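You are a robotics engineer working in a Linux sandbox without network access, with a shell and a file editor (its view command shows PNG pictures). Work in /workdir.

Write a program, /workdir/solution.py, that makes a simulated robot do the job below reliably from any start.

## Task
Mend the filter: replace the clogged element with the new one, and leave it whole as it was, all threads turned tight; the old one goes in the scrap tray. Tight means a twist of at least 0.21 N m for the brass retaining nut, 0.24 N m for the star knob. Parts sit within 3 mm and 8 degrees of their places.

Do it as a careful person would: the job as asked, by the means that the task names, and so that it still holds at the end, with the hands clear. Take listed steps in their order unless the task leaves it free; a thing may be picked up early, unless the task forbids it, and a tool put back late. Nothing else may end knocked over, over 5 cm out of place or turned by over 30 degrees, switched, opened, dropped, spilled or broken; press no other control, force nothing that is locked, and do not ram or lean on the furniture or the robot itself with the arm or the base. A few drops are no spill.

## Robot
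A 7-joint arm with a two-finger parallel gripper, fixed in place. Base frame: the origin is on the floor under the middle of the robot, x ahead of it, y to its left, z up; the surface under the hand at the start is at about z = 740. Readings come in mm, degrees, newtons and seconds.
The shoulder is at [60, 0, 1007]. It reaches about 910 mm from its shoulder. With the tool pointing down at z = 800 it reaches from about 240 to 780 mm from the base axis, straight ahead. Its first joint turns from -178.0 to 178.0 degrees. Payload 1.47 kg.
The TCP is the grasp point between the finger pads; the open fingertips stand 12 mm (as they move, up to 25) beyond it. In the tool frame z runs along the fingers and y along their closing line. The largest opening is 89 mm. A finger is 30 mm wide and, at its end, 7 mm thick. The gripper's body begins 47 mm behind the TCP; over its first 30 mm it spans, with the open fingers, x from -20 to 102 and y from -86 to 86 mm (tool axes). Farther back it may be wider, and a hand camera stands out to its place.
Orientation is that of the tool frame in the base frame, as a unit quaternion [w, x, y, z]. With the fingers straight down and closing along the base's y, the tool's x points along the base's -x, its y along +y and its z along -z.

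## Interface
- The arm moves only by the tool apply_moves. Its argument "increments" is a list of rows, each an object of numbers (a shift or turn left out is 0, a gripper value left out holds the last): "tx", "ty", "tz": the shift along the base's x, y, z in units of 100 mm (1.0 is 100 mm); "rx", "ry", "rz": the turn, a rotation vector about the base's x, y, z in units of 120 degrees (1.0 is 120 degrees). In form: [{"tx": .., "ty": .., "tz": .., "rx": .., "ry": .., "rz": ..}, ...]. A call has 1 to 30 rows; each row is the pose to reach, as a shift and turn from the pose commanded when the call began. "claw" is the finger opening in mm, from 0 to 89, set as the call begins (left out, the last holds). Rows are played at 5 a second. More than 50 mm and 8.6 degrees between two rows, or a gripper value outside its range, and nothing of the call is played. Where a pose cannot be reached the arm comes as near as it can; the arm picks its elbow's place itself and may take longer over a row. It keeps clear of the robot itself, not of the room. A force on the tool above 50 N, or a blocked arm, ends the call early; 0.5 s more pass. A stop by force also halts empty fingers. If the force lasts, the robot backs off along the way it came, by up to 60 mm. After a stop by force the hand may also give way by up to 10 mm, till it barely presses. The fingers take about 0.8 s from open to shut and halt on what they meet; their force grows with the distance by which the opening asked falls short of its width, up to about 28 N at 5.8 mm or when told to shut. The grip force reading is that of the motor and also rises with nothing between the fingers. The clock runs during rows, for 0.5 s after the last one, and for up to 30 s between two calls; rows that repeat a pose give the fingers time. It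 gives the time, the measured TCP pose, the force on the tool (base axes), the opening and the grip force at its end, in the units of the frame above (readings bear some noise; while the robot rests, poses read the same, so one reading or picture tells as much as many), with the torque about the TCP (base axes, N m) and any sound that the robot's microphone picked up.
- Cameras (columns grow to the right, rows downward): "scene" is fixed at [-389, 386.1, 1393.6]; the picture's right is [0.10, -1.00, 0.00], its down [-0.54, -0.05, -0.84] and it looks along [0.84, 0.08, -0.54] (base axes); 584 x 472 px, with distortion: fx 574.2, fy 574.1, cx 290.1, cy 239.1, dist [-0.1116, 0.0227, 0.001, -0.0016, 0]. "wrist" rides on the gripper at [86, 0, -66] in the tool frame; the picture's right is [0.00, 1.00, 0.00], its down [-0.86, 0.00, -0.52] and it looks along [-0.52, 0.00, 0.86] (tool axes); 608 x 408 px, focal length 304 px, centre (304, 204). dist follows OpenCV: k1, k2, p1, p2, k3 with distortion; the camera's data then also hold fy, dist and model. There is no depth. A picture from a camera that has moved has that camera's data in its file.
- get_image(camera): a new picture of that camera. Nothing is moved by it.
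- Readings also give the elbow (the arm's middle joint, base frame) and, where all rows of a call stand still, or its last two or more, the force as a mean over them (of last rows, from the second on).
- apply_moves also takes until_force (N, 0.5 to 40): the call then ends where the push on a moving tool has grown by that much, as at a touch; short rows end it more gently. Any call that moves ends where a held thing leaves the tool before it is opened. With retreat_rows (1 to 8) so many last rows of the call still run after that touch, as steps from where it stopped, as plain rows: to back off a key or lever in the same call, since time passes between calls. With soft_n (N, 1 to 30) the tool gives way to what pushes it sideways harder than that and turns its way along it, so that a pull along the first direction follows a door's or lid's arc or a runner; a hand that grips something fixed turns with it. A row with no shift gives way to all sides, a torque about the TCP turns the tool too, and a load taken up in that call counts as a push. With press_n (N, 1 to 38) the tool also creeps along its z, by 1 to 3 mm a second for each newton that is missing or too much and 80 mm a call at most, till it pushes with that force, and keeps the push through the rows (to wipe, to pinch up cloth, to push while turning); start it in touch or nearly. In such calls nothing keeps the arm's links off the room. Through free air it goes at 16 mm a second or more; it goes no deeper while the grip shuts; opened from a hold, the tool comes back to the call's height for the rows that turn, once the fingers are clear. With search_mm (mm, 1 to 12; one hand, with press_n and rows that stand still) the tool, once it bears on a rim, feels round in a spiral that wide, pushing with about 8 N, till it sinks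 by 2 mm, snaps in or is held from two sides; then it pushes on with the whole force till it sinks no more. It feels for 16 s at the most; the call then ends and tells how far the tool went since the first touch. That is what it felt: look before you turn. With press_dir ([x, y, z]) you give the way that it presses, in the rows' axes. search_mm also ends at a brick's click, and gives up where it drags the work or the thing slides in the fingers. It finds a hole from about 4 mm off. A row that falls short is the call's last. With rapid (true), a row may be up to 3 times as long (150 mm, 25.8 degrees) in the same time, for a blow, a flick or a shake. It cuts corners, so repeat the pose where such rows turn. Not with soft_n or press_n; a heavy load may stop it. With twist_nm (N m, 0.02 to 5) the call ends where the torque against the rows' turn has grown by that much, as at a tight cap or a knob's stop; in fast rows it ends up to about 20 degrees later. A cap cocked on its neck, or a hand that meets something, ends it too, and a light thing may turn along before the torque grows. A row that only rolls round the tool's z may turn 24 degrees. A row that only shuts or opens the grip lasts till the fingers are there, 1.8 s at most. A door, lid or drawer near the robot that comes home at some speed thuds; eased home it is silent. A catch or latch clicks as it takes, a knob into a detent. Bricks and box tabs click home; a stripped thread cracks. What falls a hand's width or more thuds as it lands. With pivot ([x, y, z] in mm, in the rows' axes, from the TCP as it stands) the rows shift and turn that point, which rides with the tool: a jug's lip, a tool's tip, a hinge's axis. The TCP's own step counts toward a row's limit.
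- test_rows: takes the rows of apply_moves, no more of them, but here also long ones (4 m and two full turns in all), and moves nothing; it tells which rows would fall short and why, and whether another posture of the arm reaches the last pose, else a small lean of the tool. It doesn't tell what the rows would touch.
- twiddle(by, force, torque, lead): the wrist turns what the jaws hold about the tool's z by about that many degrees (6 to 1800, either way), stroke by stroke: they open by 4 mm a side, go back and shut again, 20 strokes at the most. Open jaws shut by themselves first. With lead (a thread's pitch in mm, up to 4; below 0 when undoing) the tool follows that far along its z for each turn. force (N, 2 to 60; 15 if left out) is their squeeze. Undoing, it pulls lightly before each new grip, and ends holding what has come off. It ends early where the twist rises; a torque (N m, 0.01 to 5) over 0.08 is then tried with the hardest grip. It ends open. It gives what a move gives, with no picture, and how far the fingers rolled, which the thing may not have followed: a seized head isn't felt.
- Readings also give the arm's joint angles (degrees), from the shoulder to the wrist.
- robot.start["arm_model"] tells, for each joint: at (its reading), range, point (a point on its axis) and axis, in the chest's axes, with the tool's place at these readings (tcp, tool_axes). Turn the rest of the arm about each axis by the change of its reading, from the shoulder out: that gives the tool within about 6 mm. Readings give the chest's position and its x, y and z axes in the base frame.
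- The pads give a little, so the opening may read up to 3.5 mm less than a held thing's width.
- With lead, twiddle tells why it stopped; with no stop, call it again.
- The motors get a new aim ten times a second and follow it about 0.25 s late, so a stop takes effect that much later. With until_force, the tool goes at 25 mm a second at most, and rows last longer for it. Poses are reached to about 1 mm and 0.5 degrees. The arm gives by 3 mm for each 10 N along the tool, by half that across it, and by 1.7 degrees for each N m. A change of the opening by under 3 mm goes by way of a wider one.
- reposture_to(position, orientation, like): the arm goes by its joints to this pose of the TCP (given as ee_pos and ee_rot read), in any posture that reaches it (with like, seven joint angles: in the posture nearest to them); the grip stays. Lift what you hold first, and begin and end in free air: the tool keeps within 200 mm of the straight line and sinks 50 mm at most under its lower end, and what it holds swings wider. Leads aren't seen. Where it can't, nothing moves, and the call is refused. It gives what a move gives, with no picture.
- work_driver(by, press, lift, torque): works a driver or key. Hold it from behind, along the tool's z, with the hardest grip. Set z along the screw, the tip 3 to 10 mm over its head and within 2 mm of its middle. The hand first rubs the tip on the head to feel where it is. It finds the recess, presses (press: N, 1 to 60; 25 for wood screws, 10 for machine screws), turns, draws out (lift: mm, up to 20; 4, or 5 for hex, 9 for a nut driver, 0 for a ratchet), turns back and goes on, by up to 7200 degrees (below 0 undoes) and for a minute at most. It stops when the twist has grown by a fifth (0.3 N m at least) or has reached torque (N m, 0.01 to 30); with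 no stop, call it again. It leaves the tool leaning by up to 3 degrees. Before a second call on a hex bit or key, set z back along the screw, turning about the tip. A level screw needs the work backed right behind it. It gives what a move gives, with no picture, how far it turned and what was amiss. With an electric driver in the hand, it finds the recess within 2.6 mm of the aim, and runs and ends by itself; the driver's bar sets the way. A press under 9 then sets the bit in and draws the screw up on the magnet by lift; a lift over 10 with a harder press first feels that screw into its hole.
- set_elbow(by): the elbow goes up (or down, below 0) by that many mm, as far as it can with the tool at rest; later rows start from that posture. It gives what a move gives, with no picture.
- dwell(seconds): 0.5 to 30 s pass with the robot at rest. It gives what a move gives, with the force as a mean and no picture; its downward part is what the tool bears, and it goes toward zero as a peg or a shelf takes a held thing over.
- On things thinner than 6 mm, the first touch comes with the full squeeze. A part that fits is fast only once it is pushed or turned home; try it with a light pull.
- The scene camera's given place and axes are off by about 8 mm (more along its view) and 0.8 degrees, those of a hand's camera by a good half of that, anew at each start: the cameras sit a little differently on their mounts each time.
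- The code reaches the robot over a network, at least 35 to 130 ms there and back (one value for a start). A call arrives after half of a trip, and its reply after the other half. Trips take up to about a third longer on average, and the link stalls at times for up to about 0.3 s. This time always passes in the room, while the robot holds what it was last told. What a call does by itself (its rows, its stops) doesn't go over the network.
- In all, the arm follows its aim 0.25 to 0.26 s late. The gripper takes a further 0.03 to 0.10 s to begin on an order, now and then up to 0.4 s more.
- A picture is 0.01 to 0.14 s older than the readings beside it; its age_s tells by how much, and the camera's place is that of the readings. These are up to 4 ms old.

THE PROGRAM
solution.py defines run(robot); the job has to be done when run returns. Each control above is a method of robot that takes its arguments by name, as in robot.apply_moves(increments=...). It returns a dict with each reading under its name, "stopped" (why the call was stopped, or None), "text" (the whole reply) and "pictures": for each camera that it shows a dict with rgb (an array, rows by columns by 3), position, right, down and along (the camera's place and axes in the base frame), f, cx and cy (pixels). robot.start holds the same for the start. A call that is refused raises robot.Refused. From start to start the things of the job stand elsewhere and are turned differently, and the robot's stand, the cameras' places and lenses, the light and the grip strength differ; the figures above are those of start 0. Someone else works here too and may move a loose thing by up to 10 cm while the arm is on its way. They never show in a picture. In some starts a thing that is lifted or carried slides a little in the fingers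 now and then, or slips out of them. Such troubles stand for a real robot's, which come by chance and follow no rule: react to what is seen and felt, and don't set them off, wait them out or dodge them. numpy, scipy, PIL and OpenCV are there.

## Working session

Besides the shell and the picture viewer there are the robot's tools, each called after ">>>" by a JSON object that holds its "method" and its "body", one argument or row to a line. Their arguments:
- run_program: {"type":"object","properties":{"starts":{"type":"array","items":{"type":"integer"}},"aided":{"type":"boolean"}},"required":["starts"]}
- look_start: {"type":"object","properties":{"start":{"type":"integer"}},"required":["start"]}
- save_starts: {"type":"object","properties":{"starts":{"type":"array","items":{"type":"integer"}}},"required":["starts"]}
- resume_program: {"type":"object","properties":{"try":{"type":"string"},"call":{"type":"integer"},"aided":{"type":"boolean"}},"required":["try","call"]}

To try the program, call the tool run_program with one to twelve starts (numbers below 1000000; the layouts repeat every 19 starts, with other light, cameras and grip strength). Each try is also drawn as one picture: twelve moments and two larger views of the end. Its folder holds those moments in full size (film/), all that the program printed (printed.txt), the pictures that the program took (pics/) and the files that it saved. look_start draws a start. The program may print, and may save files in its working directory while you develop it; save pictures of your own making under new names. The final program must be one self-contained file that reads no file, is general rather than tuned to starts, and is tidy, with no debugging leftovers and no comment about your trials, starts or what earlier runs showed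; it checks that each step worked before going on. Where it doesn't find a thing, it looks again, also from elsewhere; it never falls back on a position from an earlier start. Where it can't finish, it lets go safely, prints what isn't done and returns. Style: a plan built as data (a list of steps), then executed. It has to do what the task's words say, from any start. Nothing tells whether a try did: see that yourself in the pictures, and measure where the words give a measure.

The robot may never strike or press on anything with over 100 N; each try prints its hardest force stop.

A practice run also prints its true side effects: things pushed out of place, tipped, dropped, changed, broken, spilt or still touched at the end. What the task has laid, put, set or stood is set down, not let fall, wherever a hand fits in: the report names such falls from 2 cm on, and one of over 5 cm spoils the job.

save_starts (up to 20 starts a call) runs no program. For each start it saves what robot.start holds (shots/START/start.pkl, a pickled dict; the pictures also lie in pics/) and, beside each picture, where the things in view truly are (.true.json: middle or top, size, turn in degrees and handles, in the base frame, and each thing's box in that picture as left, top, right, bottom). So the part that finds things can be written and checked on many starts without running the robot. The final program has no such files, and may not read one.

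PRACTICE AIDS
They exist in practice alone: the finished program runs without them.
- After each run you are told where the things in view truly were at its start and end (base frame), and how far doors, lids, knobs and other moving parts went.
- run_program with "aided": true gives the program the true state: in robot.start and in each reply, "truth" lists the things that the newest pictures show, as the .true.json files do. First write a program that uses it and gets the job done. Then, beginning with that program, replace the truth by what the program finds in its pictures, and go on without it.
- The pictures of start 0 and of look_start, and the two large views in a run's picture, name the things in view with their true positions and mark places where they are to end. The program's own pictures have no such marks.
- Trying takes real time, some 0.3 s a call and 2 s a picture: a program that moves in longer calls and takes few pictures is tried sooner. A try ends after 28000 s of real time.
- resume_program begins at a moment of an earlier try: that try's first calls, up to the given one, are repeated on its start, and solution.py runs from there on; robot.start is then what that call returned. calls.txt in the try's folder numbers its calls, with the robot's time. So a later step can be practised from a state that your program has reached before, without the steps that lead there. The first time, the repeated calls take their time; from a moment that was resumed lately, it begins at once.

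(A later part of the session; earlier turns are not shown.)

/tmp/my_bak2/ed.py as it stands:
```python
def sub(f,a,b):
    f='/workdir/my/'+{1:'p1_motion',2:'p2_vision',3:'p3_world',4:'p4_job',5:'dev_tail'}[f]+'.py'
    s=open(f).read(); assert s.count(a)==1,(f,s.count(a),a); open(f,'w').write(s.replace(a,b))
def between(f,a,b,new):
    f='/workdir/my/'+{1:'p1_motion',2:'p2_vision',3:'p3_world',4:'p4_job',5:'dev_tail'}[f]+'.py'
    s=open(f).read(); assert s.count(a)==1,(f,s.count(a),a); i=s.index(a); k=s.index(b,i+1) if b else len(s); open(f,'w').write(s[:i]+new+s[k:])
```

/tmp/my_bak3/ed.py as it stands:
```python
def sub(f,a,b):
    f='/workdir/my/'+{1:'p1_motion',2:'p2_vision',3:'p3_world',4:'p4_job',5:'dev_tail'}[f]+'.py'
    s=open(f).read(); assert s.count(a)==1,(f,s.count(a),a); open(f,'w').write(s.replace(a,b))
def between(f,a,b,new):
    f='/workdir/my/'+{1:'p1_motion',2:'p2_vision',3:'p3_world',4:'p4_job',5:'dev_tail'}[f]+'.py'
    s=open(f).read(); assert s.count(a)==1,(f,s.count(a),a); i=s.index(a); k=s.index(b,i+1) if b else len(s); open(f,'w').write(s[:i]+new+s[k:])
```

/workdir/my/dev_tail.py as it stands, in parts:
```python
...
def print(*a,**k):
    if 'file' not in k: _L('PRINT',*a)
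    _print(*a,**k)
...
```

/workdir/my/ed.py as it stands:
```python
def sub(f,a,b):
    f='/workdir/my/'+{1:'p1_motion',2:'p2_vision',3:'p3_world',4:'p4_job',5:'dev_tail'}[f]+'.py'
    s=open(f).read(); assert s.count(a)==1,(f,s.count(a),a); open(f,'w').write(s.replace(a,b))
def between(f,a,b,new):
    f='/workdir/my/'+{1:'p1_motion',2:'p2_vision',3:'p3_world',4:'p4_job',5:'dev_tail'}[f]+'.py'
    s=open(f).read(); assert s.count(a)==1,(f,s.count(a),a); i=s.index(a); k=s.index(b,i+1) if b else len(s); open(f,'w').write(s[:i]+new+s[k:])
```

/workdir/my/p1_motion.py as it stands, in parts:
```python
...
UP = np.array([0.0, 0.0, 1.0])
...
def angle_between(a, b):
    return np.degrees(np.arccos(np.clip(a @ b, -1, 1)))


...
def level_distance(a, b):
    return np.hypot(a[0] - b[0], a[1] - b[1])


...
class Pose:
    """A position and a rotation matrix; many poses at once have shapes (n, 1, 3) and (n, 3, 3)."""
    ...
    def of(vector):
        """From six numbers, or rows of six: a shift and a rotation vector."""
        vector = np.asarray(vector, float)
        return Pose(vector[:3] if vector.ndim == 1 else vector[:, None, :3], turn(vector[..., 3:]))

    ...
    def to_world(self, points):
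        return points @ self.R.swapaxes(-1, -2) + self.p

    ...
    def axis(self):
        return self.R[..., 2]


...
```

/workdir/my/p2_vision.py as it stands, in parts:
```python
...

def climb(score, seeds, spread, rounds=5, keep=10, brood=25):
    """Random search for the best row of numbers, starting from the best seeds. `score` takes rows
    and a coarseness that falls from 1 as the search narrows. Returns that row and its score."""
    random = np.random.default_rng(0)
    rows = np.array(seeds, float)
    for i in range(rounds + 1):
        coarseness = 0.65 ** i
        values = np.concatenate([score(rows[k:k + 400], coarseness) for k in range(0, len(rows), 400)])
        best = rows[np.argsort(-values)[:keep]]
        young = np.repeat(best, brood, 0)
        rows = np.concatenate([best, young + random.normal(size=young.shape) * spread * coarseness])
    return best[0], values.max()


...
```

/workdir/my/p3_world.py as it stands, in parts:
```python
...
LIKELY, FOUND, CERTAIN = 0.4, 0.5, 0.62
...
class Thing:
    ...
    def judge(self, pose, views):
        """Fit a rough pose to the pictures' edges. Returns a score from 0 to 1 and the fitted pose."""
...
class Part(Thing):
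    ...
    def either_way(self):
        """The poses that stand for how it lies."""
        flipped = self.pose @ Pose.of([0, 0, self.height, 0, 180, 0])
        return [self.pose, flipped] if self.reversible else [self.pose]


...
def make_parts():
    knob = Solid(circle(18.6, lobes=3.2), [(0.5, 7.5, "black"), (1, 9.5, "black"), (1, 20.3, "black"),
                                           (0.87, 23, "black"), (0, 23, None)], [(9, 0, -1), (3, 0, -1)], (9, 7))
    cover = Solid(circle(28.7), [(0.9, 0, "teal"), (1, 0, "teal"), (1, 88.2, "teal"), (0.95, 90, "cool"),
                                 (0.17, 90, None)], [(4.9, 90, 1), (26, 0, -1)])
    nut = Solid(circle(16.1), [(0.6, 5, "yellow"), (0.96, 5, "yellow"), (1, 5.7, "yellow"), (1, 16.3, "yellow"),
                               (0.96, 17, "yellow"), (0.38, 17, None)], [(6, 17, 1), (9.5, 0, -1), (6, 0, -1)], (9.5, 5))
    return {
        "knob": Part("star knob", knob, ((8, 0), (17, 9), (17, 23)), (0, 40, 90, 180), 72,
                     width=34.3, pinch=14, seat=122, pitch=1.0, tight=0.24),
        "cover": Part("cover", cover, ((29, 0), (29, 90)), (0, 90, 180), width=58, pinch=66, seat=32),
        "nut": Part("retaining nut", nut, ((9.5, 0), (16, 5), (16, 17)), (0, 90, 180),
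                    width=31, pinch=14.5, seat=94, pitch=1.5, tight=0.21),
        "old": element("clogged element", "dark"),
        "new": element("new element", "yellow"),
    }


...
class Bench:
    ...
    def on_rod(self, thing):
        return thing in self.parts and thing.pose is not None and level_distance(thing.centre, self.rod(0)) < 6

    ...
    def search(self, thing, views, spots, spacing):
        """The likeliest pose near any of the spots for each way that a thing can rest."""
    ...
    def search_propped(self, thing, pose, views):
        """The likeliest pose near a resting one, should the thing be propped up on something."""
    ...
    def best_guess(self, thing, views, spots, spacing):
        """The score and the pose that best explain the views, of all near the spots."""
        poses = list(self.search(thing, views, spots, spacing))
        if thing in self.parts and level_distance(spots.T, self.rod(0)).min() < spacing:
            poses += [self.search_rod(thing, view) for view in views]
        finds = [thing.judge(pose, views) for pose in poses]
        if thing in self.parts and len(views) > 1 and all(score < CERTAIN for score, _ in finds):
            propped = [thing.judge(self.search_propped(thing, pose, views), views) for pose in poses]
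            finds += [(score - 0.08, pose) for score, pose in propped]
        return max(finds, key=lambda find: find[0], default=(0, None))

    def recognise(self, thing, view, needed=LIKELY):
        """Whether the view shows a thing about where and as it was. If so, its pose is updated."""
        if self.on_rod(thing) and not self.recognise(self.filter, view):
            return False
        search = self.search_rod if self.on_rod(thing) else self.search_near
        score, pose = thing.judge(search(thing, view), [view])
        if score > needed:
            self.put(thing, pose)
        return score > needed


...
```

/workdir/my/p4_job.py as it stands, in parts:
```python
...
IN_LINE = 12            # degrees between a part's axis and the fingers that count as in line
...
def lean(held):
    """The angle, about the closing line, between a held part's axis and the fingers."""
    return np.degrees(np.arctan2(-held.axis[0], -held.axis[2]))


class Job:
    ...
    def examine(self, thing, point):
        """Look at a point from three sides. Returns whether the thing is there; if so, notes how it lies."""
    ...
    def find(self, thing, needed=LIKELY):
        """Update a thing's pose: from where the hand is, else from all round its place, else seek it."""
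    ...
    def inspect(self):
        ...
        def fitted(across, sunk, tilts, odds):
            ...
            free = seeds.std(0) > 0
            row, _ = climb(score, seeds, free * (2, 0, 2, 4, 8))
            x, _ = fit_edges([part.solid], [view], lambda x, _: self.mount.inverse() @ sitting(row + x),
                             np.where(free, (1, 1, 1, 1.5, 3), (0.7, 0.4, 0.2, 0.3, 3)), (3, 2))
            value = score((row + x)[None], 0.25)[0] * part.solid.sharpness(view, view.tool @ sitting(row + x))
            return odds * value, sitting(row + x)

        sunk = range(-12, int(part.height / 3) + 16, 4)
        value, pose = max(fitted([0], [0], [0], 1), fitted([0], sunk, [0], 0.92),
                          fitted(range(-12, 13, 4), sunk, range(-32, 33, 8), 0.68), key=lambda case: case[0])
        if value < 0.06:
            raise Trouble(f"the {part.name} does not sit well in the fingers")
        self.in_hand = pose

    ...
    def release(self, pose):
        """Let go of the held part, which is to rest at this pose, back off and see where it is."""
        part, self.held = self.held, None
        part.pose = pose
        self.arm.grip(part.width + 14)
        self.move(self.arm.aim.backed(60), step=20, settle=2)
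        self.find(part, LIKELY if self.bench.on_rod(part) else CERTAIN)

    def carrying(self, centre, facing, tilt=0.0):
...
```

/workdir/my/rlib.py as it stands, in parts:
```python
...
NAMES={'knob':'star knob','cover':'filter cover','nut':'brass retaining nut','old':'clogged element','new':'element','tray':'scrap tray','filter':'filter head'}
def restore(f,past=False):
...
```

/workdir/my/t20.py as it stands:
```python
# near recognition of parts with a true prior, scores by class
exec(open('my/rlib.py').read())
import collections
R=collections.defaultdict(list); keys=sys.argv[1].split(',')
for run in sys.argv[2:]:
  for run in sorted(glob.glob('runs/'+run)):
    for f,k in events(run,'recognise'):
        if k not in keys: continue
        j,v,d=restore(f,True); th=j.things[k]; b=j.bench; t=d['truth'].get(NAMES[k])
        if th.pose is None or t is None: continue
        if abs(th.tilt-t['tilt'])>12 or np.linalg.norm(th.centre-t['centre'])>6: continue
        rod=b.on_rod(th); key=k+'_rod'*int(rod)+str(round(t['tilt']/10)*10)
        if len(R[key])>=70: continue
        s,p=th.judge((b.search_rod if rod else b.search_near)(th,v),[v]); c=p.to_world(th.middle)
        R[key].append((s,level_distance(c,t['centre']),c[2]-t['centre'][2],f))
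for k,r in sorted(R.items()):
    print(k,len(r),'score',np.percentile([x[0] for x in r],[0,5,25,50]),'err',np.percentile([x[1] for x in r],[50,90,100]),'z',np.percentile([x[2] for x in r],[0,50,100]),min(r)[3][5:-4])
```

```bash
cd /workdir && cp -r my /tmp/my_bak4 && python3 - <<'E'
exec(open('my/ed.py').read())
sub(3,'[(4.9, 90, 1), (26, 0, -1)])','[(4.9, 90, 1), (25.7, 0, -1), (28.7, 85, 0)])')
sub(3,'''        flipped = self.pose @ Pose.of([0, 0, self.height, 0, 180, 0])
        return [self.pose, flipped] if self.reversible else [self.pose]
''','''        return [self.pose, self.flipped(self.pose)] if self.reversible else [self.pose]

    def flipped(self, pose):
        return pose @ Pose.of([0, 0, self.height, 0, 180, 0])
''')
between(3,'        finds = [thing.judge(pose, views) for pose in poses]','    def recognise','''        finds = [thing.judge(pose, views) for pose in poses]
        if thing in self.parts and len(views) > 1 and finds:
            if best_of(finds)[0] < CERTAIN:
                propped = [thing.judge(self.search_propped(thing, pose, views), views) for pose in poses]
                finds += [(score - 0.08, pose) for score, pose in propped]
            if 60 < angle_between(best_of(finds)[1].axis, UP) < 120:
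                return best_of([thing.judge(pose, views) for pose in (best_of(finds)[1], thing.flipped(best_of(finds)[1]))])
        return best_of(finds)

''')
sub(2,'def climb(score','''def best_of(finds):
    """The (score, pose) pair with the highest score."""
    return max(finds, key=lambda find: find[0], default=(0, None))


def climb(score''')
sub(4,'''        value, pose = max(fitted([0], [0], [0], 1), fitted([0], sunk, [0], 0.92),
                          fitted(range(-12, 13, 4), sunk, range(-32, 33, 8), 0.68), key=lambda case: case[0])
''','''        value, pose = best_of([fitted([0], [0], [0], 1), fitted([0], sunk, [0], 0.92),
                               fitted(range(-12, 13, 4), sunk, range(-32, 33, 8), 0.68)])
''')
between(3,'        finds = [thing.judge(pose, views) for pose in poses]','    def recognise','''        score, best = best_of([thing.judge(pose, views) for pose in poses])
        if thing not in self.parts or len(views) == 1 or best is None:
            return score, best
        if score < CERTAIN:
            propped = [thing.judge(self.search_propped(thing, pose, views), views) for pose in poses]
            score, best = best_of([(score, best)] + [(value - 0.08, pose) for value, pose in propped])
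        if abs(best.axis[2]) < 0.5:
            score, best = best_of([thing.judge(pose, views) for pose in (best, thing.flipped(best))])
        return score, best

''')
sub(4,'''        self.find(part, LIKELY if self.bench.on_rod(part) else CERTAIN)
''','''        if abs(lean(self.in_hand)) < IN_LINE or not self.examine(part, part.centre):
            self.find(part, LIKELY if self.bench.on_rod(part) else CERTAIN)
''')
E
cat > my/t26.py <<'E'
# all three-view guesses again
exec(open('my/rlib.py').read())
import collections
seen=collections.Counter(); t0=time.time()
for run in sys.argv[1:]:
  for run in sorted(glob.glob('runs/'+run)):
    for line in open(f'{run}/log.txt'):
        m=re.search(r' v(\d+) guess3 (\w+) ([\d.]+).*\[ *(-?\d+)\. +(-?\d+)\. +(-?\d+)\.\]$',line.strip())
        if not m: continue
        n=int(m[1]); k=m[2]; R=[restore(f'{run}/v{i:03d}.pkl',True) for i in (n-2,n-1,n)]; j=R[0][0]; th=j.things[k]
        t=next((r[2]['truth'][NAMES[k]] for r in R if NAMES[k] in r[2]['truth']),None); pt=j.bench.frame.to_world(np.array([float(m[i]) for i in (4,5,6)]))
        hit=t is not None and level_distance(pt,t['centre'])<20; key=(run,k,tuple(t['centre']) if hit else (round(pt[0]/25),round(pt[1]/25))); seen[key]+=1; seen[run,hit]+=seen[key]==1
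        if seen[key]>1 or not hit and seen[run,hit]>5: continue
        s,p=j.bench.best_guess(th,[r[1] for r in R],pt+[(x,y,0) for x,y in product(range(-20,21,5),repeat=2)],5)
        print(run[5:],n,k,'was',m[3],'now',round(s,2),(f"e{np.linalg.norm(p.to_world(th.middle)-t['centre']):.1f} tilt {angle_between(p.axis,UP):.0f}/{t['tilt']}" if hit else 'FALSE'),flush=True)
print(time.time()-t0)
E
(python3 my/t26.py '017*' '016*' > /tmp/a.txt & (python3 my/t26.py '019*' '018*' ; python3 my/t20.py cover '018*' '019*'; SRC=/tmp/my_bak4 python3 my/t20.py cover '018*' '019*') > /tmp/b.txt; wait); cat /tmp/a.txt /tmp/b.txt
```

```text
017_start1 11 new was 0.73 now 0.73 e0.6 tilt 0/0
017_start1 16 tray was 0.52 now 0.52 e1.1 tilt 0/0
017_start1 36 knob was 0.76 now 0.81 e0.5 tilt 180/180
017_start1 44 knob was 0.13 now 0.24 FALSE
017_start1 48 knob was 0.55 now 0.71 e0.7 tilt 90/90
017_start1 84 knob was 0.72 now 0.79 e0.4 tilt 180/180
017_start1 92 knob was 0.41 now 0.8 e0.7 tilt 90/90
017_start1 117 knob was 0.73 now 0.75 e0.4 tilt 180/180
017_start1 129 knob was 0.56 now 0.74 e0.8 tilt 90/90
017_start1 141 knob was 0.73 now 0.77 e0.5 tilt 180/180
017_start1 149 knob was 0.11 now 0.06 FALSE
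017_start1 153 knob was 0.52 now 0.69 e0.6 tilt 90/90
017_start1 175 nut was 0.69 now 0.69 e0.1 tilt 0/0
017_start1 189 cover was 0.77 now 0.72 e0.8 tilt 0/0
017_start5 11 new was 0.74 now 0.75 e0.3 tilt 0/0
017_start5 16 tray was 0.54 now 0.54 e0.5 tilt 0/0
017_start5 36 knob was 0.73 now 0.75 e0.5 tilt 0/0
017_start5 50 nut was 0.86 now 0.86 e0.7 tilt 0/0
017_start5 64 cover was 0.89 now 0.88 e0.6 tilt 90/90
017_start5 278 knob was 0.49 now 0.52 e1.2 tilt 178/180
017_start5 282 knob was 0.19 now 0.34 FALSE
017_start5 315 nut was 0.78 now 0.71 e0.5 tilt 180/180
017_start5 323 nut was 0.74 now 0.73 e1.0 tilt 90/90
017_start5 341 nut was 0.88 now 0.88 e0.4 tilt 0/0
017_start9 11 new was 0.85 now 0.85 e0.8 tilt 0/0
017_start9 16 tray was 0.6 now 0.6 e1.6 tilt 0/0
017_start9 30 nut was 0.9 now 0.9 e0.6 tilt 0/0
017_start9 42 knob was 0.65 now 0.69 e0.6 tilt 180/180
017_start9 49 knob was 0.29 now 0.3 FALSE
017_start9 53 knob was 0.22 now 0.25 FALSE
017_start9 57 knob was 0.33 now 0.35 FALSE
017_start9 61 knob was 0.25 now 0.33 FALSE
017_start9 65 knob was 0.28 now 0.31 FALSE
017_start9 153 nut was 0.91 now 0.91 e0.2 tilt 0/0
017_start9 167 cover was 0.92 now 0.9 e0.8 tilt 90/90
017_start9 202 cover was 0.77 now 0.72 e0.7 tilt 0/0
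017_start9 413 nut was 0.88 now 0.88 e0.4 tilt 0/0
017_start9 427 nut was 0.77 now 0.7 e0.6 tilt 180/180
405.3482038974762
019_start1 11 new was 0.74 now 0.74 e0.3 tilt 0/0
019_start1 16 tray was 0.6 now 0.61 e1.3 tilt 0/0
019_start1 43 knob was 0.74 now 0.74 e0.3 tilt 40/41
019_start1 66 nut was 0.74 now 0.74 e0.4 tilt 0/0
019_start1 80 knob was 0.78 now 0.78 e0.5 tilt 180/180
019_start1 88 knob was 0.75 now 0.75 e0.4 tilt 90/90
019_start1 106 cover was 0.73 now 0.67 e0.2 tilt 97/99
019_start1 120 cover was 0.71 now 0.73 e0.6 tilt 180/180
019_start1 142 new was 0.73 now 0.74 e1.1 tilt 90/90
019_start1 154 new was 0.73 now 0.73 e0.3 tilt 0/180
019_start1 168 knob was 0.79 now 0.79 e0.6 tilt 180/180
019_start1 176 knob was 0.85 now 0.82 e0.5 tilt 90/90
019_start1 194 nut was 0.59 now 0.59 e0.7 tilt 180/180
019_start1 202 nut was 0.74 now 0.74 e0.5 tilt 90/90
019_start13 11 new was 0.73 now 0.73 e1.1 tilt 0/0
019_start13 16 tray was 0.63 now 0.63 e2.1 tilt 0/0
019_start13 43 knob was 0.34 now 0.37 FALSE
019_start13 47 knob was 0.77 now 0.77 e0.9 tilt 0/0
019_start13 61 nut was 0.87 now 0.87 e0.8 tilt 0/0
019_start13 75 knob was 0.59 now 0.59 e2.2 tilt 40/46
019_start13 86 knob was 0.31 now 0.37 FALSE
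019_start5 11 new was 0.72 now 0.72 e0.4 tilt 0/0
019_start5 16 tray was 0.55 now 0.5 e2.2 tilt 0/0
019_start5 43 knob was 0.31 now 0.31 FALSE
019_start5 47 knob was 0.76 now 0.76 e1.0 tilt 180/180
019_start5 74 nut was 0.92 now 0.91 e0.9 tilt 0/0
019_start5 95 knob was 0.35 now 0.35 FALSE
019_start5 99 knob was 0.28 now 0.28 FALSE
019_start5 107 knob was 0.35 now 0.36 FALSE
019_start5 111 knob was 0.34 now 0.34 FALSE
019_start9 11 new was 0.86 now 0.86 e0.6 tilt 0/0
019_start9 16 tray was 0.6 now 0.6 e1.5 tilt 0/0
019_start9 43 knob was 0.74 now 0.74 e0.7 tilt 90/90
019_start9 59 nut was 0.89 now 0.89 e0.3 tilt 0/0
019_start9 67 nut was 0.79 now 0.79 e0.4 tilt 0/0
019_start9 81 knob was 0.77 now 0.77 e0.7 tilt 180/180
019_start9 89 knob was 0.8 now 0.8 e0.4 tilt 90/90
018_start10 14 tray was 0.54 now 0.54 e1.8 tilt 0/0
018_start10 41 new was 0.72 now 0.72 e1.0 tilt 0/180
018_start11 11 new was 0.78 now 0.78 e0.3 tilt 0/0
018_start11 16 tray was 0.52 now 0.52 e1.3 tilt 0/0
018_start11 30 nut was 0.91 now 0.91 e0.7 tilt 0/0
018_start12 11 new was 0.76 now 0.75 e0.8 tilt 0/0
018_start12 16 tray was 0.58 now 0.59 e1.4 tilt 0/0
018_start13 11 new was 0.73 now 0.72 e0.7 tilt 0/0
018_start13 16 tray was 0.58 now 0.57 e2.1 tilt 0/0
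018_start15 11 new was 0.71 now 0.71 e0.5 tilt 0/0
018_start15 16 tray was 0.51 now 0.51 e1.5 tilt 0/0
018_start15 42 new was 0.76 now 0.75 e0.5 tilt 0/0
018_start17 11 new was 0.74 now 0.72 e0.4 tilt 0/0
018_start17 16 tray was 0.57 now 0.56 e1.4 tilt 0/0
018_start17 30 nut was 0.87 now 0.87 e0.9 tilt 0/0
018_start17 70 cover was 0.81 now 0.75 e0.4 tilt 0/0
018_start6 11 new was 0.73 now 0.73 e0.6 tilt 0/0
018_start6 16 tray was 0.54 now 0.54 e2.4 tilt 0/0
018_start6 49 nut was 0.9 now 0.9 e1.0 tilt 0/0
018_start7 14 tray was 0.55 now 0.55 e1.9 tilt 0/0
018_start7 62 cover was 0.73 now 0.71 e0.2 tilt 0/0
018_start9 11 new was 0.86 now 0.86 e0.6 tilt 0/0
018_start9 16 tray was 0.53 now 0.53 e1.4 tilt 0/0
018_start9 30 nut was 0.9 now 0.9 e0.5 tilt 0/0
444.0805513858795
cover0 41 score [0.66 0.67 0.74 0.79] err [0.44 0.75 0.84] z [-1.07 -0.1   0.67] 018_start12/v053
cover180 2 score [0.48 0.48 0.51 0.54] err [0.71 0.76 0.78] z [-0.15 -0.15 -0.15] 019_start1/v121
cover90 6 score [0.72 0.72 0.72 0.74] err [0.81 2.69 4.45] z [-0.15 -0.15 -0.15] 019_start1/v114
cover_rod0 35 score [0.61 0.64 0.7  0.72] err [0.51 1.08 1.31] z [-1.07 -0.06  1.82] 019_start5/v022
cover0 41 score [0.68 0.71 0.81 0.86] err [0.43 0.61 0.94] z [-1.07 -0.1   0.67] 018_start12/v054
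cover180 2 score [0.46 0.47 0.48 0.49] err [0.93 0.99 1.01] z [-0.15 -0.15 -0.15] 019_start1/v121
cover90 6 score [0.73 0.76 0.86 0.87] err [0.92 0.96 0.99] z [-0.15 -0.15 -0.15] 019_start1/v124
cover_rod0 35 score [0.64 0.69 0.71 0.73] err [0.46 0.87 1.3 ] z [-1.06 -0.03  1.22] 019_start5/v022
```

```bash
cd /workdir; ls; ls my; cat my/build.sh; wc -l my/p*.py; cat my/p1_motion.py
```

```text
__pycache__
my
pics
runs
shots
solution.py
start0
an1.py
an2.py
an3.py
build.sh
c1.log
c1.pkl
c2.pkl
c3.pkl
cal.pkl
cand.py
close.pkl
col.py
dev_tail.py
devlib.py
ed.py
lg.sh
m_scene0.png
m_scene1.png
m_wrist0.png
m_wrist1.png
mock.py
mont.py
p1_motion.py
p2_vision.py
p3_world.py
p4_job.py
reg.py
rlib.py
sheet.png
show.py
show2.py
st.sh
summ.py
sv.py
t1.py
t10.py
t11.py
t12.py
t13.py
t14.py
t15.py
t16.py
t17.py
t18.py
t19.py
t2.py
t20.py
t21.py
t22.py
t23.py
t24.py
t25.py
t26.py
t3.py
t4.py
t5.py
t6.py
t7.py
t8.py
t9.py
tlib.py
tr.py
v.png
v1.png
x_drop.py
zoom.py
#!/bin/bash
cd /workdir; cat my/p1_motion.py my/p2_vision.py my/p3_world.py my/p4_job.py > solution.py
[ "$1" = final ] || cat my/dev_tail.py $1 >> solution.py
python3 -m py_compile solution.py && wc -l solution.py
  311 my/p1_motion.py
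  242 my/p2_vision.py
  363 my/p3_world.py
  671 my/p4_job.py
 1587 total
"""Change the element of the coolant filter.

All lengths are in mm and all angles in degrees, in the robot's base frame unless said otherwise.
"""
from contextlib import suppress
from copy import copy
from dataclasses import dataclass
from itertools import chain, islice, product

import cv2
import numpy as np
from scipy.spatial.transform import Rotation

# ---------------------------------------------------------------------------------------------
# Geometry
# ---------------------------------------------------------------------------------------------

UP = np.array([0.0, 0.0, 1.0])
TOOL_DOWN = np.diag([-1.0, 1.0, -1.0])
SHOULDER = np.array([60.0, 0.0, 1007.0])


class Trouble(Exception):
    """A step could not be done."""


def unit(v):
    return v / np.maximum(np.linalg.norm(v, axis=-1, keepdims=True), 1e-9)


def turn(vector):
    """The rotation matrix of a rotation vector."""
    return Rotation.from_rotvec(np.array(vector, float), degrees=True).as_matrix()


def turn_vector(matrix):
    return Rotation.from_matrix(matrix).as_rotvec(degrees=True)


def swing(a, b):
    """The shortest rotation, as a vector, that takes direction a to direction b."""
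    cross = np.cross(a, b)
    return unit(cross) * np.degrees(np.arctan2(np.linalg.norm(cross), a @ b))


def angle_between(a, b):
    return np.degrees(np.arccos(np.clip(a @ b, -1, 1)))


def turned(a, b):
    """The angle between two poses."""
    return np.linalg.norm(turn_vector(a.R @ b.R.T))


def heading(v):
    return np.degrees(np.arctan2(v[1], v[0]))


def direction(angle):
    return np.array([np.cos(np.radians(angle)), np.sin(np.radians(angle)), 0.0])


def wrap(angle):
    return (angle + 180) % 360 - 180


def at_height(p, z):
    return np.array([p[0], p[1], z], float)


def level_distance(a, b):
    return np.hypot(a[0] - b[0], a[1] - b[1])


@dataclass
class Pose:
    """A position and a rotation matrix; many poses at once have shapes (n, 1, 3) and (n, 3, 3)."""
    p: np.ndarray
    R: np.ndarray

    @staticmethod
    def of(vector):
        """From six numbers, or rows of six: a shift and a rotation vector."""
        vector = np.asarray(vector, float)
        return Pose(vector[:3] if vector.ndim == 1 else vector[:, None, :3], turn(vector[..., 3:]))

    def __getitem__(self, i):
        return Pose(self.p[i, 0] if np.isscalar(i) else self.p[i], self.R[i])

    def __matmul__(self, other):
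        return Pose(self.to_world(np.array(other.p, ndmin=self.R.ndim - 1)), self.R @ other.R)

    def inverse(self):
        return Pose(-self.p @ self.R, self.R.swapaxes(-1, -2))

    def to_world(self, points):
        return points @ self.R.swapaxes(-1, -2) + self.p

    def to_local(self, points):
        return (points - self.p) @ self.R

    def shifted(self, by):
        return Pose(self.p + by, self.R)

    def at_height(self, z):
        return Pose(at_height(self.p, z), self.R)

    def backed(self, by):
        return self.shifted(-by * self.axis)

    @property
    def axis(self):
        return self.R[..., 2]


def tool_pose(p, facing, pitch=0.0):
    """The tool with its camera side towards the heading `facing`; `pitch` raises that side."""
    return Pose(np.array(p, float), turn(UP * (facing + 180)) @ TOOL_DOWN @ turn([0, pitch, 0]))


def outward(p):
    """The heading from the shoulder to p. A tool facing this way has its wrist at mid-range."""
    return heading(p - SHOULDER)


def attitude(pose, wrist=0.0):
    """A tool's orientation as (facing, lean about x, lean about y), with the facing unwrapped
    to the value that puts the last joint nearest to `wrist`."""
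    lean = swing(-UP, pose.axis)
    middle = outward(pose.p) - wrist
    facing = middle + wrap(heading(turn(-lean) @ pose.R[:, 0]) - middle)
    return np.array([facing, lean[0], lean[1]])


def wrist_angle(pose):
    return outward(pose.p) - attitude(pose)[0]


def wrist_centre(pose):
    flange = pose.p - 247 * pose.axis
    away = flange - SHOULDER - 150 * UP
    return flange - 76 * unit(away - (away @ pose.axis) * pose.axis)


def stretch(pose):
    return np.linalg.norm(wrist_centre(pose) - SHOULDER)


def within_reach(pose):
    return 250 < stretch(pose) < 628 and abs(wrist_angle(pose)) < 125


def fingertip(gap):
    """How far the fingertips stand beyond the TCP."""
    return 25 - 13 * (gap / 89) ** 2.2


def fingertips(gap):
    """The two ends of the fingertips' edge, midway between the fingers."""
    return np.array([(x, 0, fingertip(gap)) for x in (-15, 15)])


def finger_hulls(gap):
    tip = fingertip(gap) + 1
    return [np.array([(x, side * (gap / 2 + y), z) for x in (-15.5, 15.5)
                      for y, z in ((-0.5, tip), (8, tip), (-0.5, tip - 60), (26, tip - 60))]) for side in (-1, 1)]


def hand_spheres(gaps):
    """Spheres (x, y, z, radius) in the tool's frame that stand for the hand at these openings."""
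    spheres = [(x, side * (gap / 2 + y), fingertip(gap) - back, radius) for gap in gaps for side in (-1, 1)
               for x in (-15, 0, 15) for y, back, radius in ((0, 0, 0), (7, 0, 0), (0, 12, 0), (7, 12, 1), (7, 26, 5))]
    spheres += [(0, side * (max(gaps) * share + y), z, 16) for side in (-1, 1)
                for share, y, z in ((0.5, 12, -25), (0.3, 44, -52))]
    spheres += [(x, y, -62, 15) for x in (-15, 15) for y in (-28, 0, 28)]
    spheres += [(-44, 0, -76, 21), (-44, 0, -106, 21), (55, 0, -75, 16), (88, 0, -64, 20)]
    return np.array(spheres + [(0, 0, z, 47) for z in (-100, -140, -180, -240)], float)


def forearm_spheres(pose):
    """Spheres in the base frame along the forearm, with the elbow up."""
    wrist = wrist_centre(pose)
    span, inward = stretch(pose), unit(SHOULDER - wrist)
    along = np.clip((351 ** 2 - 298 ** 2 + span ** 2) / (2 * span), -350, 350)
    to_elbow = along * inward + np.sqrt(351 ** 2 - along ** 2) * unit(UP - inward[2] * inward)
    return np.array([[*(wrist + s * to_elbow), 62] for s in (0, 0.15, 0.3, 0.5)])


# ---------------------------------------------------------------------------------------------
# The arm
# ---------------------------------------------------------------------------------------------

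class Arm:
    """Moves to absolute poses. Rows count from the commanded pose, so that is kept in `aim`."""

    def __init__(self, robot):
        self.robot = robot
        self.state = robot.start
        self.reset_aim()

    @property
    def pose(self):
        w, x, y, z = self.state["ee_rot"]
        return Pose(np.array(self.state["ee_pos"], float), Rotation.from_quat([x, y, z, w]).as_matrix())

    @property
    def gap(self):
        return self.state["finger_gap"]

    @property
    def force(self):
        return np.array(self.state.get("mean force", self.state["ft_force"]), float)

    @property
    def twist(self):
        return self.state["wrist_torque"][2]

    def rows(self, poses):
        return [self.row(q.p - self.aim.p, turn_vector(q.R @ self.aim.R.T)) for q in poses]

    @staticmethod
    def row(shift, rotation):
        values = np.concatenate([np.asarray(shift) / 100, np.asarray(rotation) / 120])
        return dict(zip(("tx", "ty", "tz", "rx", "ry", "rz"), map(float, values)))

    def path(self, goals, step):
        """Poses, one a row, along straight legs through the goals; each leg eases in and out."""
        p, a = self.aim.p, attitude(self.aim, self.state["joint angles"][6])
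        poses = []
        for goal in goals:
            b = attitude(goal)
            angle = np.hypot(b[0] - a[0], np.linalg.norm(b[1:] - a[1:]))
            size = max(np.linalg.norm(goal.p - p) / step, angle / 7.5)
            n = int(np.ceil(size)) + (2 if size > 1 and step > 10 else 0)
            i = np.arange(n) + 0.5
            pace = np.minimum(1, np.minimum(i, n - i) / 2) if step > 10 else np.ones(n)
            for s in np.cumsum(pace) / max(pace.sum(), 1e-9):
                facing, *lean = a + s * (b - a)
                poses.append(Pose(p + s * (goal.p - p), turn([*lean, 0]) @ tool_pose(p, facing).R))
            p, a = goal.p, b
        return poses

    def move(self, *goals, step=40.0, settle=0, **options):
        """Go through the goals. Returns why the move was stopped, or None."""
        poses = self.path(goals, step)
        poses += [poses[-1] if poses else self.aim] * max(settle, 0 if poses else 1)
        while poses:
            n = 1
            while n < min(30, len(poses)) and turned(poses[n], self.aim) < 165:
                n += 1
            batch, poses = poses[:n], poses[n:]
            self.state = self.robot.apply_moves(increments=self.rows(batch), **options)
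            if self.state["stopped"]:
                self.recover_aim([self.aim] + batch)
                return self.state["stopped"]
            self.aim = batch[-1]
        if "press_n" in options:
            self.reset_aim()
        elif settle >= 2:
            self.correct_aim()
        return None

    def reset_aim(self):
        self.aim, self.aim_samples = self.pose, 1

    def recover_aim(self, poses):
        """After a stop the aim lies on the rows' line if the reply says so, else at the tool."""
        here = self.pose
        if "row's line" not in self.state["stopped"]:
            self.reset_aim()
            return
        marks = []
        for a, b in zip(poses, poses[1:]):
            leg = b.p - a.p
            s = np.clip((here.p - a.p) @ leg / max(leg @ leg, 1e-9), 0, 1)
            marks.append(Pose(a.p + s * leg, turn(s * turn_vector(b.R @ a.R.T)) @ a.R))
        self.aim = min(marks, key=lambda q: np.linalg.norm(q.p - here.p) + turned(q, here))

    def correct_aim(self):
        """At rest in free air the tool scatters about the commanded pose: average that in."""
        here = self.pose
        if np.linalg.norm(self.force[:2]) > 2.5:
            return
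        self.aim_samples = min(self.aim_samples + 1, 6)
        gain = 1.0 if np.linalg.norm(here.p - self.aim.p) > 5 else 1 / self.aim_samples
        self.aim = Pose(self.aim.p + gain * (here.p - self.aim.p),
                        turn(gain * turn_vector(here.R @ self.aim.R.T)) @ self.aim.R)

    def grip(self, opening):
        self.state = self.robot.apply_moves(increments=[self.row([0] * 3, [0] * 3)], claw=float(opening))
        return self.gap

    def roll(self, angle, rise=0.0, pace=22.0, **options):
        """Turn about the tool's own axis, anticlockwise from above, by `pace` degrees a row."""
        n = int(np.ceil(abs(angle) / pace))
        vector = -self.aim.axis * angle
        self.state = self.robot.apply_moves(
            increments=[self.row(UP * rise * s, vector * s) for s in np.arange(1, n + 1) / n], **options)
        if self.state["stopped"] or "press_n" in options:
            self.reset_aim()
        else:
            self.aim = Pose(self.aim.p + UP * rise, turn(vector) @ self.aim.R)
        return self.state["stopped"]

    def straighten(self, pose):
        """Go by the joints to a pose in free air, in the posture with the elbow on top."""
        x, y, z, w = Rotation.from_matrix(pose.R).as_quat()
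        like = [outward(pose.p), 0, 0, 95, 0, 85, wrist_angle(pose)]
        self.state = self.robot.reposture_to(position=pose.p.tolist(), orientation=[w, x, y, z],
                                             like=[float(angle) for angle in like])
        self.reset_aim()
```

```bash
cd /workdir; cat my/p2_vision.py
```

```text
# ---------------------------------------------------------------------------------------------
# Pictures, and fitting solids to them
# ---------------------------------------------------------------------------------------------

def ramp(x, zero, one):
    return np.clip((x - zero) / (one - zero), 0, 1)


def camera_pose(picture):
    axes = np.array([picture["right"], picture["down"], picture["along"]], float).T
    return Pose(np.array(picture["position"], float), Rotation.from_matrix(axes).as_matrix())


def lookup(image, pixels):
    """Interpolated values of an image at an array of pixels."""
    flat = np.clip(pixels, -10, 5000).astype(np.float32).reshape(-1, pixels.shape[-2], 2)
    values = cv2.remap(image, flat, None, cv2.INTER_LINEAR)
    return values.reshape(pixels.shape[:-1] + image.shape[2:])


class View:
    """A picture with its camera's pose. Colours are judged against the wood that it shows."""

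    def __init__(self, picture, camera, tool=None):
        self.camera, self.tool = camera, tool
        self.focal = np.array([picture["f"], picture.get("fy", picture["f"])])
        self.centre = np.array([picture["cx"], picture["cy"]])
        self.distortion = picture.get("dist", (0, 0))[:2]
        r, g, b = cv2.split(np.log(cv2.GaussianBlur(picture["rgb"].astype(np.float32), (0, 0), 0.7) + 10))
        light, warm, green = (r + g + b) / 3, r - b, g - r
        wood = (light > np.median(light) - 0.2) & (abs(warm - 0.48) < 0.25) & (abs(green + 0.17) < 0.13)
        if wood.mean() < 0.01:
            wood = light >= np.median(light)
        light, warm, green = (x - np.median(x[wood]) for x in (light, warm, green))
        self.tone = np.dstack([light, 1.5 * warm, 1.5 * green])
        cool = ramp(warm, -0.12, -0.24)
        neutral = cool * ramp(green, 0.33, 0.24)
        glare = ramp(light, 0.12, 0.25) * ramp(warm + 2 * green, 0.05, 0.18)
        self.colours = {
            "wood": ramp(abs(warm), 0.28, 0.16) * ramp(abs(green), 0.2, 0.12),
            "grey": neutral * ramp(light, 0.15, -0.15),
            "paper": neutral * ramp(light, -0.45, -0.2),
            "cool": cool,
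            "teal": ramp(green + 0.38 * warm, 0.035, 0.09) * ramp(green, 0.08, 0.16),
            "yellow": np.maximum(ramp(warm, 0.15, 0.32) * ramp(green, -0.4, -0.28), glare),
            "red": ramp(green, -0.3, -0.45),
            "dark": ramp(light, -0.5, -0.9) * ramp(warm, 0.5, 0.35) * ramp(abs(green + 0.12), 0.45, 0.34),
        }
        self.colours["black"] = self.colour(["grey", "dark"])
        self.clear = np.zeros_like(light)
        self.clear[3:-3, 3:-3] = 1

    def pixels(self, points):
        """Project points given in the camera's frame."""
        flat = points[..., :2] / np.maximum(points[..., 2:], 1)
        k1, k2 = self.distortion
        if k1:
            r2 = np.minimum((flat ** 2).sum(-1, keepdims=True), 1)
            flat = flat * (1 + k1 * r2 + k2 * r2 ** 2)
        return flat * self.focal + self.centre

    def without(self, bodies):
        """This view, less what is hidden by the convex bodies with these corners."""
        view = copy(self)
        view.clear = self.clear.copy()
        for points in bodies:
            corners = self.pixels(self.camera.to_local(points)).round().astype(np.int32)
            cv2.fillConvexPoly(view.clear, cv2.convexHull(corners), 0)
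        return view

    def colour(self, names):
        return np.max([self.colours[name] for name in set(names)], axis=0)

    def share(self, names, points):
        """For each row of points: the share that is in sight and has one of these colours."""
        return lookup(self.colour(names) * self.clear, self.pixels(self.camera.to_local(points))).mean(-1)

    def contrast(self, own, pixels, across):
        """How strong an edge of a thing with the colour map `own` is at the pixels."""
        a, b = pixels - across, pixels + across
        step = np.linalg.norm(lookup(self.tone, a) - lookup(self.tone, b), axis=-1)
        return step * np.maximum(lookup(own, a), lookup(own, b))


def circle(radius, n=40, lobes=0.0):
    angle = np.arange(n) * 2 * np.pi / n
    return (radius - lobes * (1 + np.cos(5 * angle)) / 2)[:, None] * np.c_[np.cos(angle), np.sin(angle)]


def rectangle(length, width, n=12):
    corners = np.array([[1, -1], [1, 1], [-1, 1], [-1, -1], [1, -1]]) * [length / 2, width / 2]
    return np.concatenate([np.linspace(a, b, n, endpoint=False) for a, b in zip(corners, corners[1:])])


def samples(outline, profile):
    """Points on the faces (with area vectors and colours) and on the edges (with their direction and
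    the normals left and right) of a body. `profile` lists, from foot to top, the scale of the
    outline, its height and the colour of the band that starts there."""
    levels, bands = [], []
    for (s0, z0, colour), (s1, z1, _) in zip(profile, profile[1:]):
        n = max(1, round(abs(z1 - z0) / 12))
        levels += list(np.linspace((s0, z0), (s1, z1), n, endpoint=False))
        bands += [colour] * n
    grid = np.array([np.c_[outline * s, np.full(len(outline), z)] for s, z in levels + [profile[-1][:2]]])
    around = np.roll(grid, -1, 1) - grid
    middles = grid + around / 2
    areas = np.cross((around[1:] + around[:-1]) / 2, np.diff(middles, axis=0))
    edges = [(middles[1:-1], around[1:-1], areas[:-1], areas[1:]),
             ((grid[1:] + grid[:-1]) / 2, np.diff(grid, axis=0), np.roll(areas, 1, 1), areas)]
    edges = np.concatenate([np.stack(e, -2).reshape(-1, 4, 3) for e in edges])
    edges = edges[np.linalg.norm(unit(edges[:, 2]) - unit(edges[:, 3]), axis=1) > 0.01]
    faces = (middles[1:] + middles[:-1]) / 2
    return faces.reshape(-1, 3), areas.reshape(-1, 3), np.repeat(bands, len(outline)), edges


class Solid:
    """A nearly convex body, perhaps on a narrower round `hub` (radius, length).

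    `rings` are further visible circles: radius, height, and the way that they face (1 up, -1 down,
    0 outward). Only those edges count that have one of its colours, or else the `backdrop`, on one side.
    """

    def __init__(self, outline, profile, rings=(), hub=None, backdrop=None):
        _, self.shoulder, colour = profile[0]
        self.girth = np.linalg.norm(outline, axis=1).mean()
        pieces = [samples(outline, profile)]
        if hub:
            pieces.append(samples(circle(hub[0], 20), [(0.5, 0, colour), (1, 0, colour), (1, hub[1], None)]))
        self.faces, self.areas, self.colours, edges = map(np.concatenate, zip(*pieces))
        self.border = [backdrop] if backdrop else self.colours
        for radius, z, way in rings:
            n = int(np.clip(2 * radius, 16, 40))
            ring = np.c_[circle(radius, n), np.full(n, z)]
            along = np.cross(UP, ring) * 2 * np.pi / n
            normal = np.tile(way * UP, (n, 1)) if way else ring * [1, 1, 0]
            edges = np.concatenate([edges, np.stack([ring, along, normal, 0 * ring], 1)])
        self.points, self.along, self.left, self.right = edges.swapaxes(0, 1)

    def exposed(self, points, eye):
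        """For eyes of shape (..., 1, 3): which of the points are not on the hub behind the body."""
        exposed = np.ones(eye.shape[:-2] + (len(points),), bool)
        hub = points[:, 2] < self.shoulder
        rays = eye - points[hub]
        crossing = points[hub] + rays * (self.shoulder - points[hub, 2:]) / np.maximum(rays[..., 2:], 1e-6)
        exposed[..., hub] = np.linalg.norm(crossing[..., :2], axis=-1) > self.girth
        return exposed

    def contour(self, view, relative):
        """For poses in the camera's frame: the visible edges' numbers, pixels, normals and lengths."""
        eye = relative.inverse().p.reshape(relative.R.shape[:-2] + (1, 3))
        left, right = (eye[..., 0, :] @ n.T > (self.points * n).sum(1) for n in (self.left, self.right))
        seen = (left != right) & self.exposed(self.points, eye)
        which = np.argsort(~seen, axis=-1, kind="stable")[..., :seen.sum(-1).max()]
        pixels = view.pixels(relative.to_world(self.points[which]))
        along = view.pixels(relative.to_world(self.points[which] + 0.1 * self.along[which])) - pixels
        lengths = 10 * np.linalg.norm(along, axis=-1) * np.take_along_axis(seen, which, -1)
        return which, pixels, unit(along[..., ::-1] * [1, -1]), lengths

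    def match(self, view, poses, slack):
        """For many poses: how well the picture shows this body there (0 to 1), give or take
        `slack`. A body that is mostly out of sight matches badly."""
        relative = view.camera.inverse() @ poses
        _, pixels, normals, lengths = self.contour(view, relative)
        width = np.maximum(1.2, (1 + slack) * view.focal[0] / np.linalg.norm(relative.p, axis=-1, keepdims=True))
        contrast = view.contrast(view.colour(self.border), pixels, normals * width)
        lengths = lengths * lookup(view.clear, pixels)
        edge = (lengths * np.tanh(contrast / 0.45)).sum(1) / (lengths.sum(1) + 5)
        pixels = view.pixels(relative.to_world(self.faces))
        eye = relative.inverse().p
        areas = np.maximum(eye[:, 0] @ self.areas.T - (self.faces * self.areas).sum(1), 0) * self.exposed(self.faces, eye)
        open_areas = areas * lookup(view.clear, pixels)
        fill = 1.0
        for colour in set(self.colours):
            band = open_areas * (self.colours == colour)
            right = (band * lookup(view.colours[colour], pixels)).sum(1) / (band.sum(1) + 1e-6)
            fill *= (0.05 + 0.95 * right) ** (band.sum(1) / (open_areas.sum(1) + 1e-6))
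        return edge * fill * ramp(open_areas.sum(1) / (areas.sum(1) + 1e-6), 0, 0.5)

    def sharpness(self, view, pose):
        """The share of the contour at this pose that lies on a crisp edge running the same way."""
        _, pixels, normals, lengths = self.contour(view, view.camera.inverse() @ pose)
        if len(pixels) == 0:
            return 0.0
        own, offsets = view.colour(self.border), np.arange(-3, 3.1, 0.5)
        across = view.contrast(own, pixels[:, None] + offsets[:, None] * normals[:, None], normals[:, None])
        along = view.contrast(own, pixels, normals[:, ::-1] * [1, -1])
        on, beside = across[:, abs(offsets) < 0.6].max(1), across[:, abs(offsets) > 1.4].mean(1)
        lengths = lengths * lookup(view.clear, pixels)
        return lengths @ (ramp(on / (beside + 0.03), 1, 2) * ramp(on / (along + 0.02), 1, 3)) / (lengths.sum() + 5)


def best_of(finds):
    """The (score, pose) pair with the highest score."""
    return max(finds, key=lambda find: find[0], default=(0, None))


def climb(score, seeds, spread, rounds=5, keep=10, brood=25):
    """Random search for the best row of numbers, starting from the best seeds. `score` takes rows
    and a coarseness that falls from 1 as the search narrows. Returns that row and its score."""
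    random = np.random.default_rng(0)
    rows = np.array(seeds, float)
    for i in range(rounds + 1):
        coarseness = 0.65 ** i
        values = np.concatenate([score(rows[k:k + 400], coarseness) for k in range(0, len(rows), 400)])
        best = rows[np.argsort(-values)[:keep]]
        young = np.repeat(best, brood, 0)
        rows = np.concatenate([best, young + random.normal(size=young.shape) * spread * coarseness])
    return best[0], values.max()


def fit_edges(solids, views, relative, spread, reaches=(4, 3, 2)):
    """Lay the solids' contours on the pictures' edges. `relative(x, view)` gives the solids' pose in
    a camera's frame; x is expected within `spread` of zero. Returns x and the share that fits."""
    x, spread = np.zeros(len(spread)), np.array(spread, float)
    for reach in reaches:
        offsets = np.arange(-reach, reach + 0.01, 0.2)
        marks = []
        for view in views:
            for solid in solids:
                which, pixels, normals, lengths = solid.contour(view, relative(x, view))
                if len(which) == 0:
                    continue
                lines = pixels[:, None] + offsets[:, None] * normals[:, None]
                contrast = view.contrast(view.colour(solid.border), lines, normals[:, None])
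                peak = (contrast * (1 - 0.3 * (offsets / reach) ** 2)).argmax(1)
                weight = np.minimum(lengths / 4, 1) * lookup(view.clear, lines).min(1)
                trust = ramp(contrast.max(1), 0.04, 0.3) * (abs(offsets[peak]) < reach - 0.1)
                marks.append((view, solid.points[which], lines[np.arange(len(peak)), peak], normals, weight, trust))

        def misses(y):
            return np.concatenate([((view.pixels(relative(y, view).to_world(points)) - edge) * normals).sum(1)
                                   for view, points, edge, normals, _, _ in marks])

        weight, trust = (np.concatenate([mark[i] for mark in marks]) for i in (4, 5))
        for _ in range(4):
            miss = misses(x)
            slopes = np.array([misses(x + 0.01 * step) - miss for step in np.diag(spread)]).T / 0.01
            w = weight * trust / (1 + (miss / (0.3 * reach)) ** 2)
            x -= spread * np.linalg.solve(slopes.T * w @ slopes + np.eye(len(x)), slopes.T * w @ miss + x / spread)
    return x, (weight * (trust > 0.1) * (abs(misses(x)) < 1.2)).sum() / (weight.sum() + 1e-6)
```

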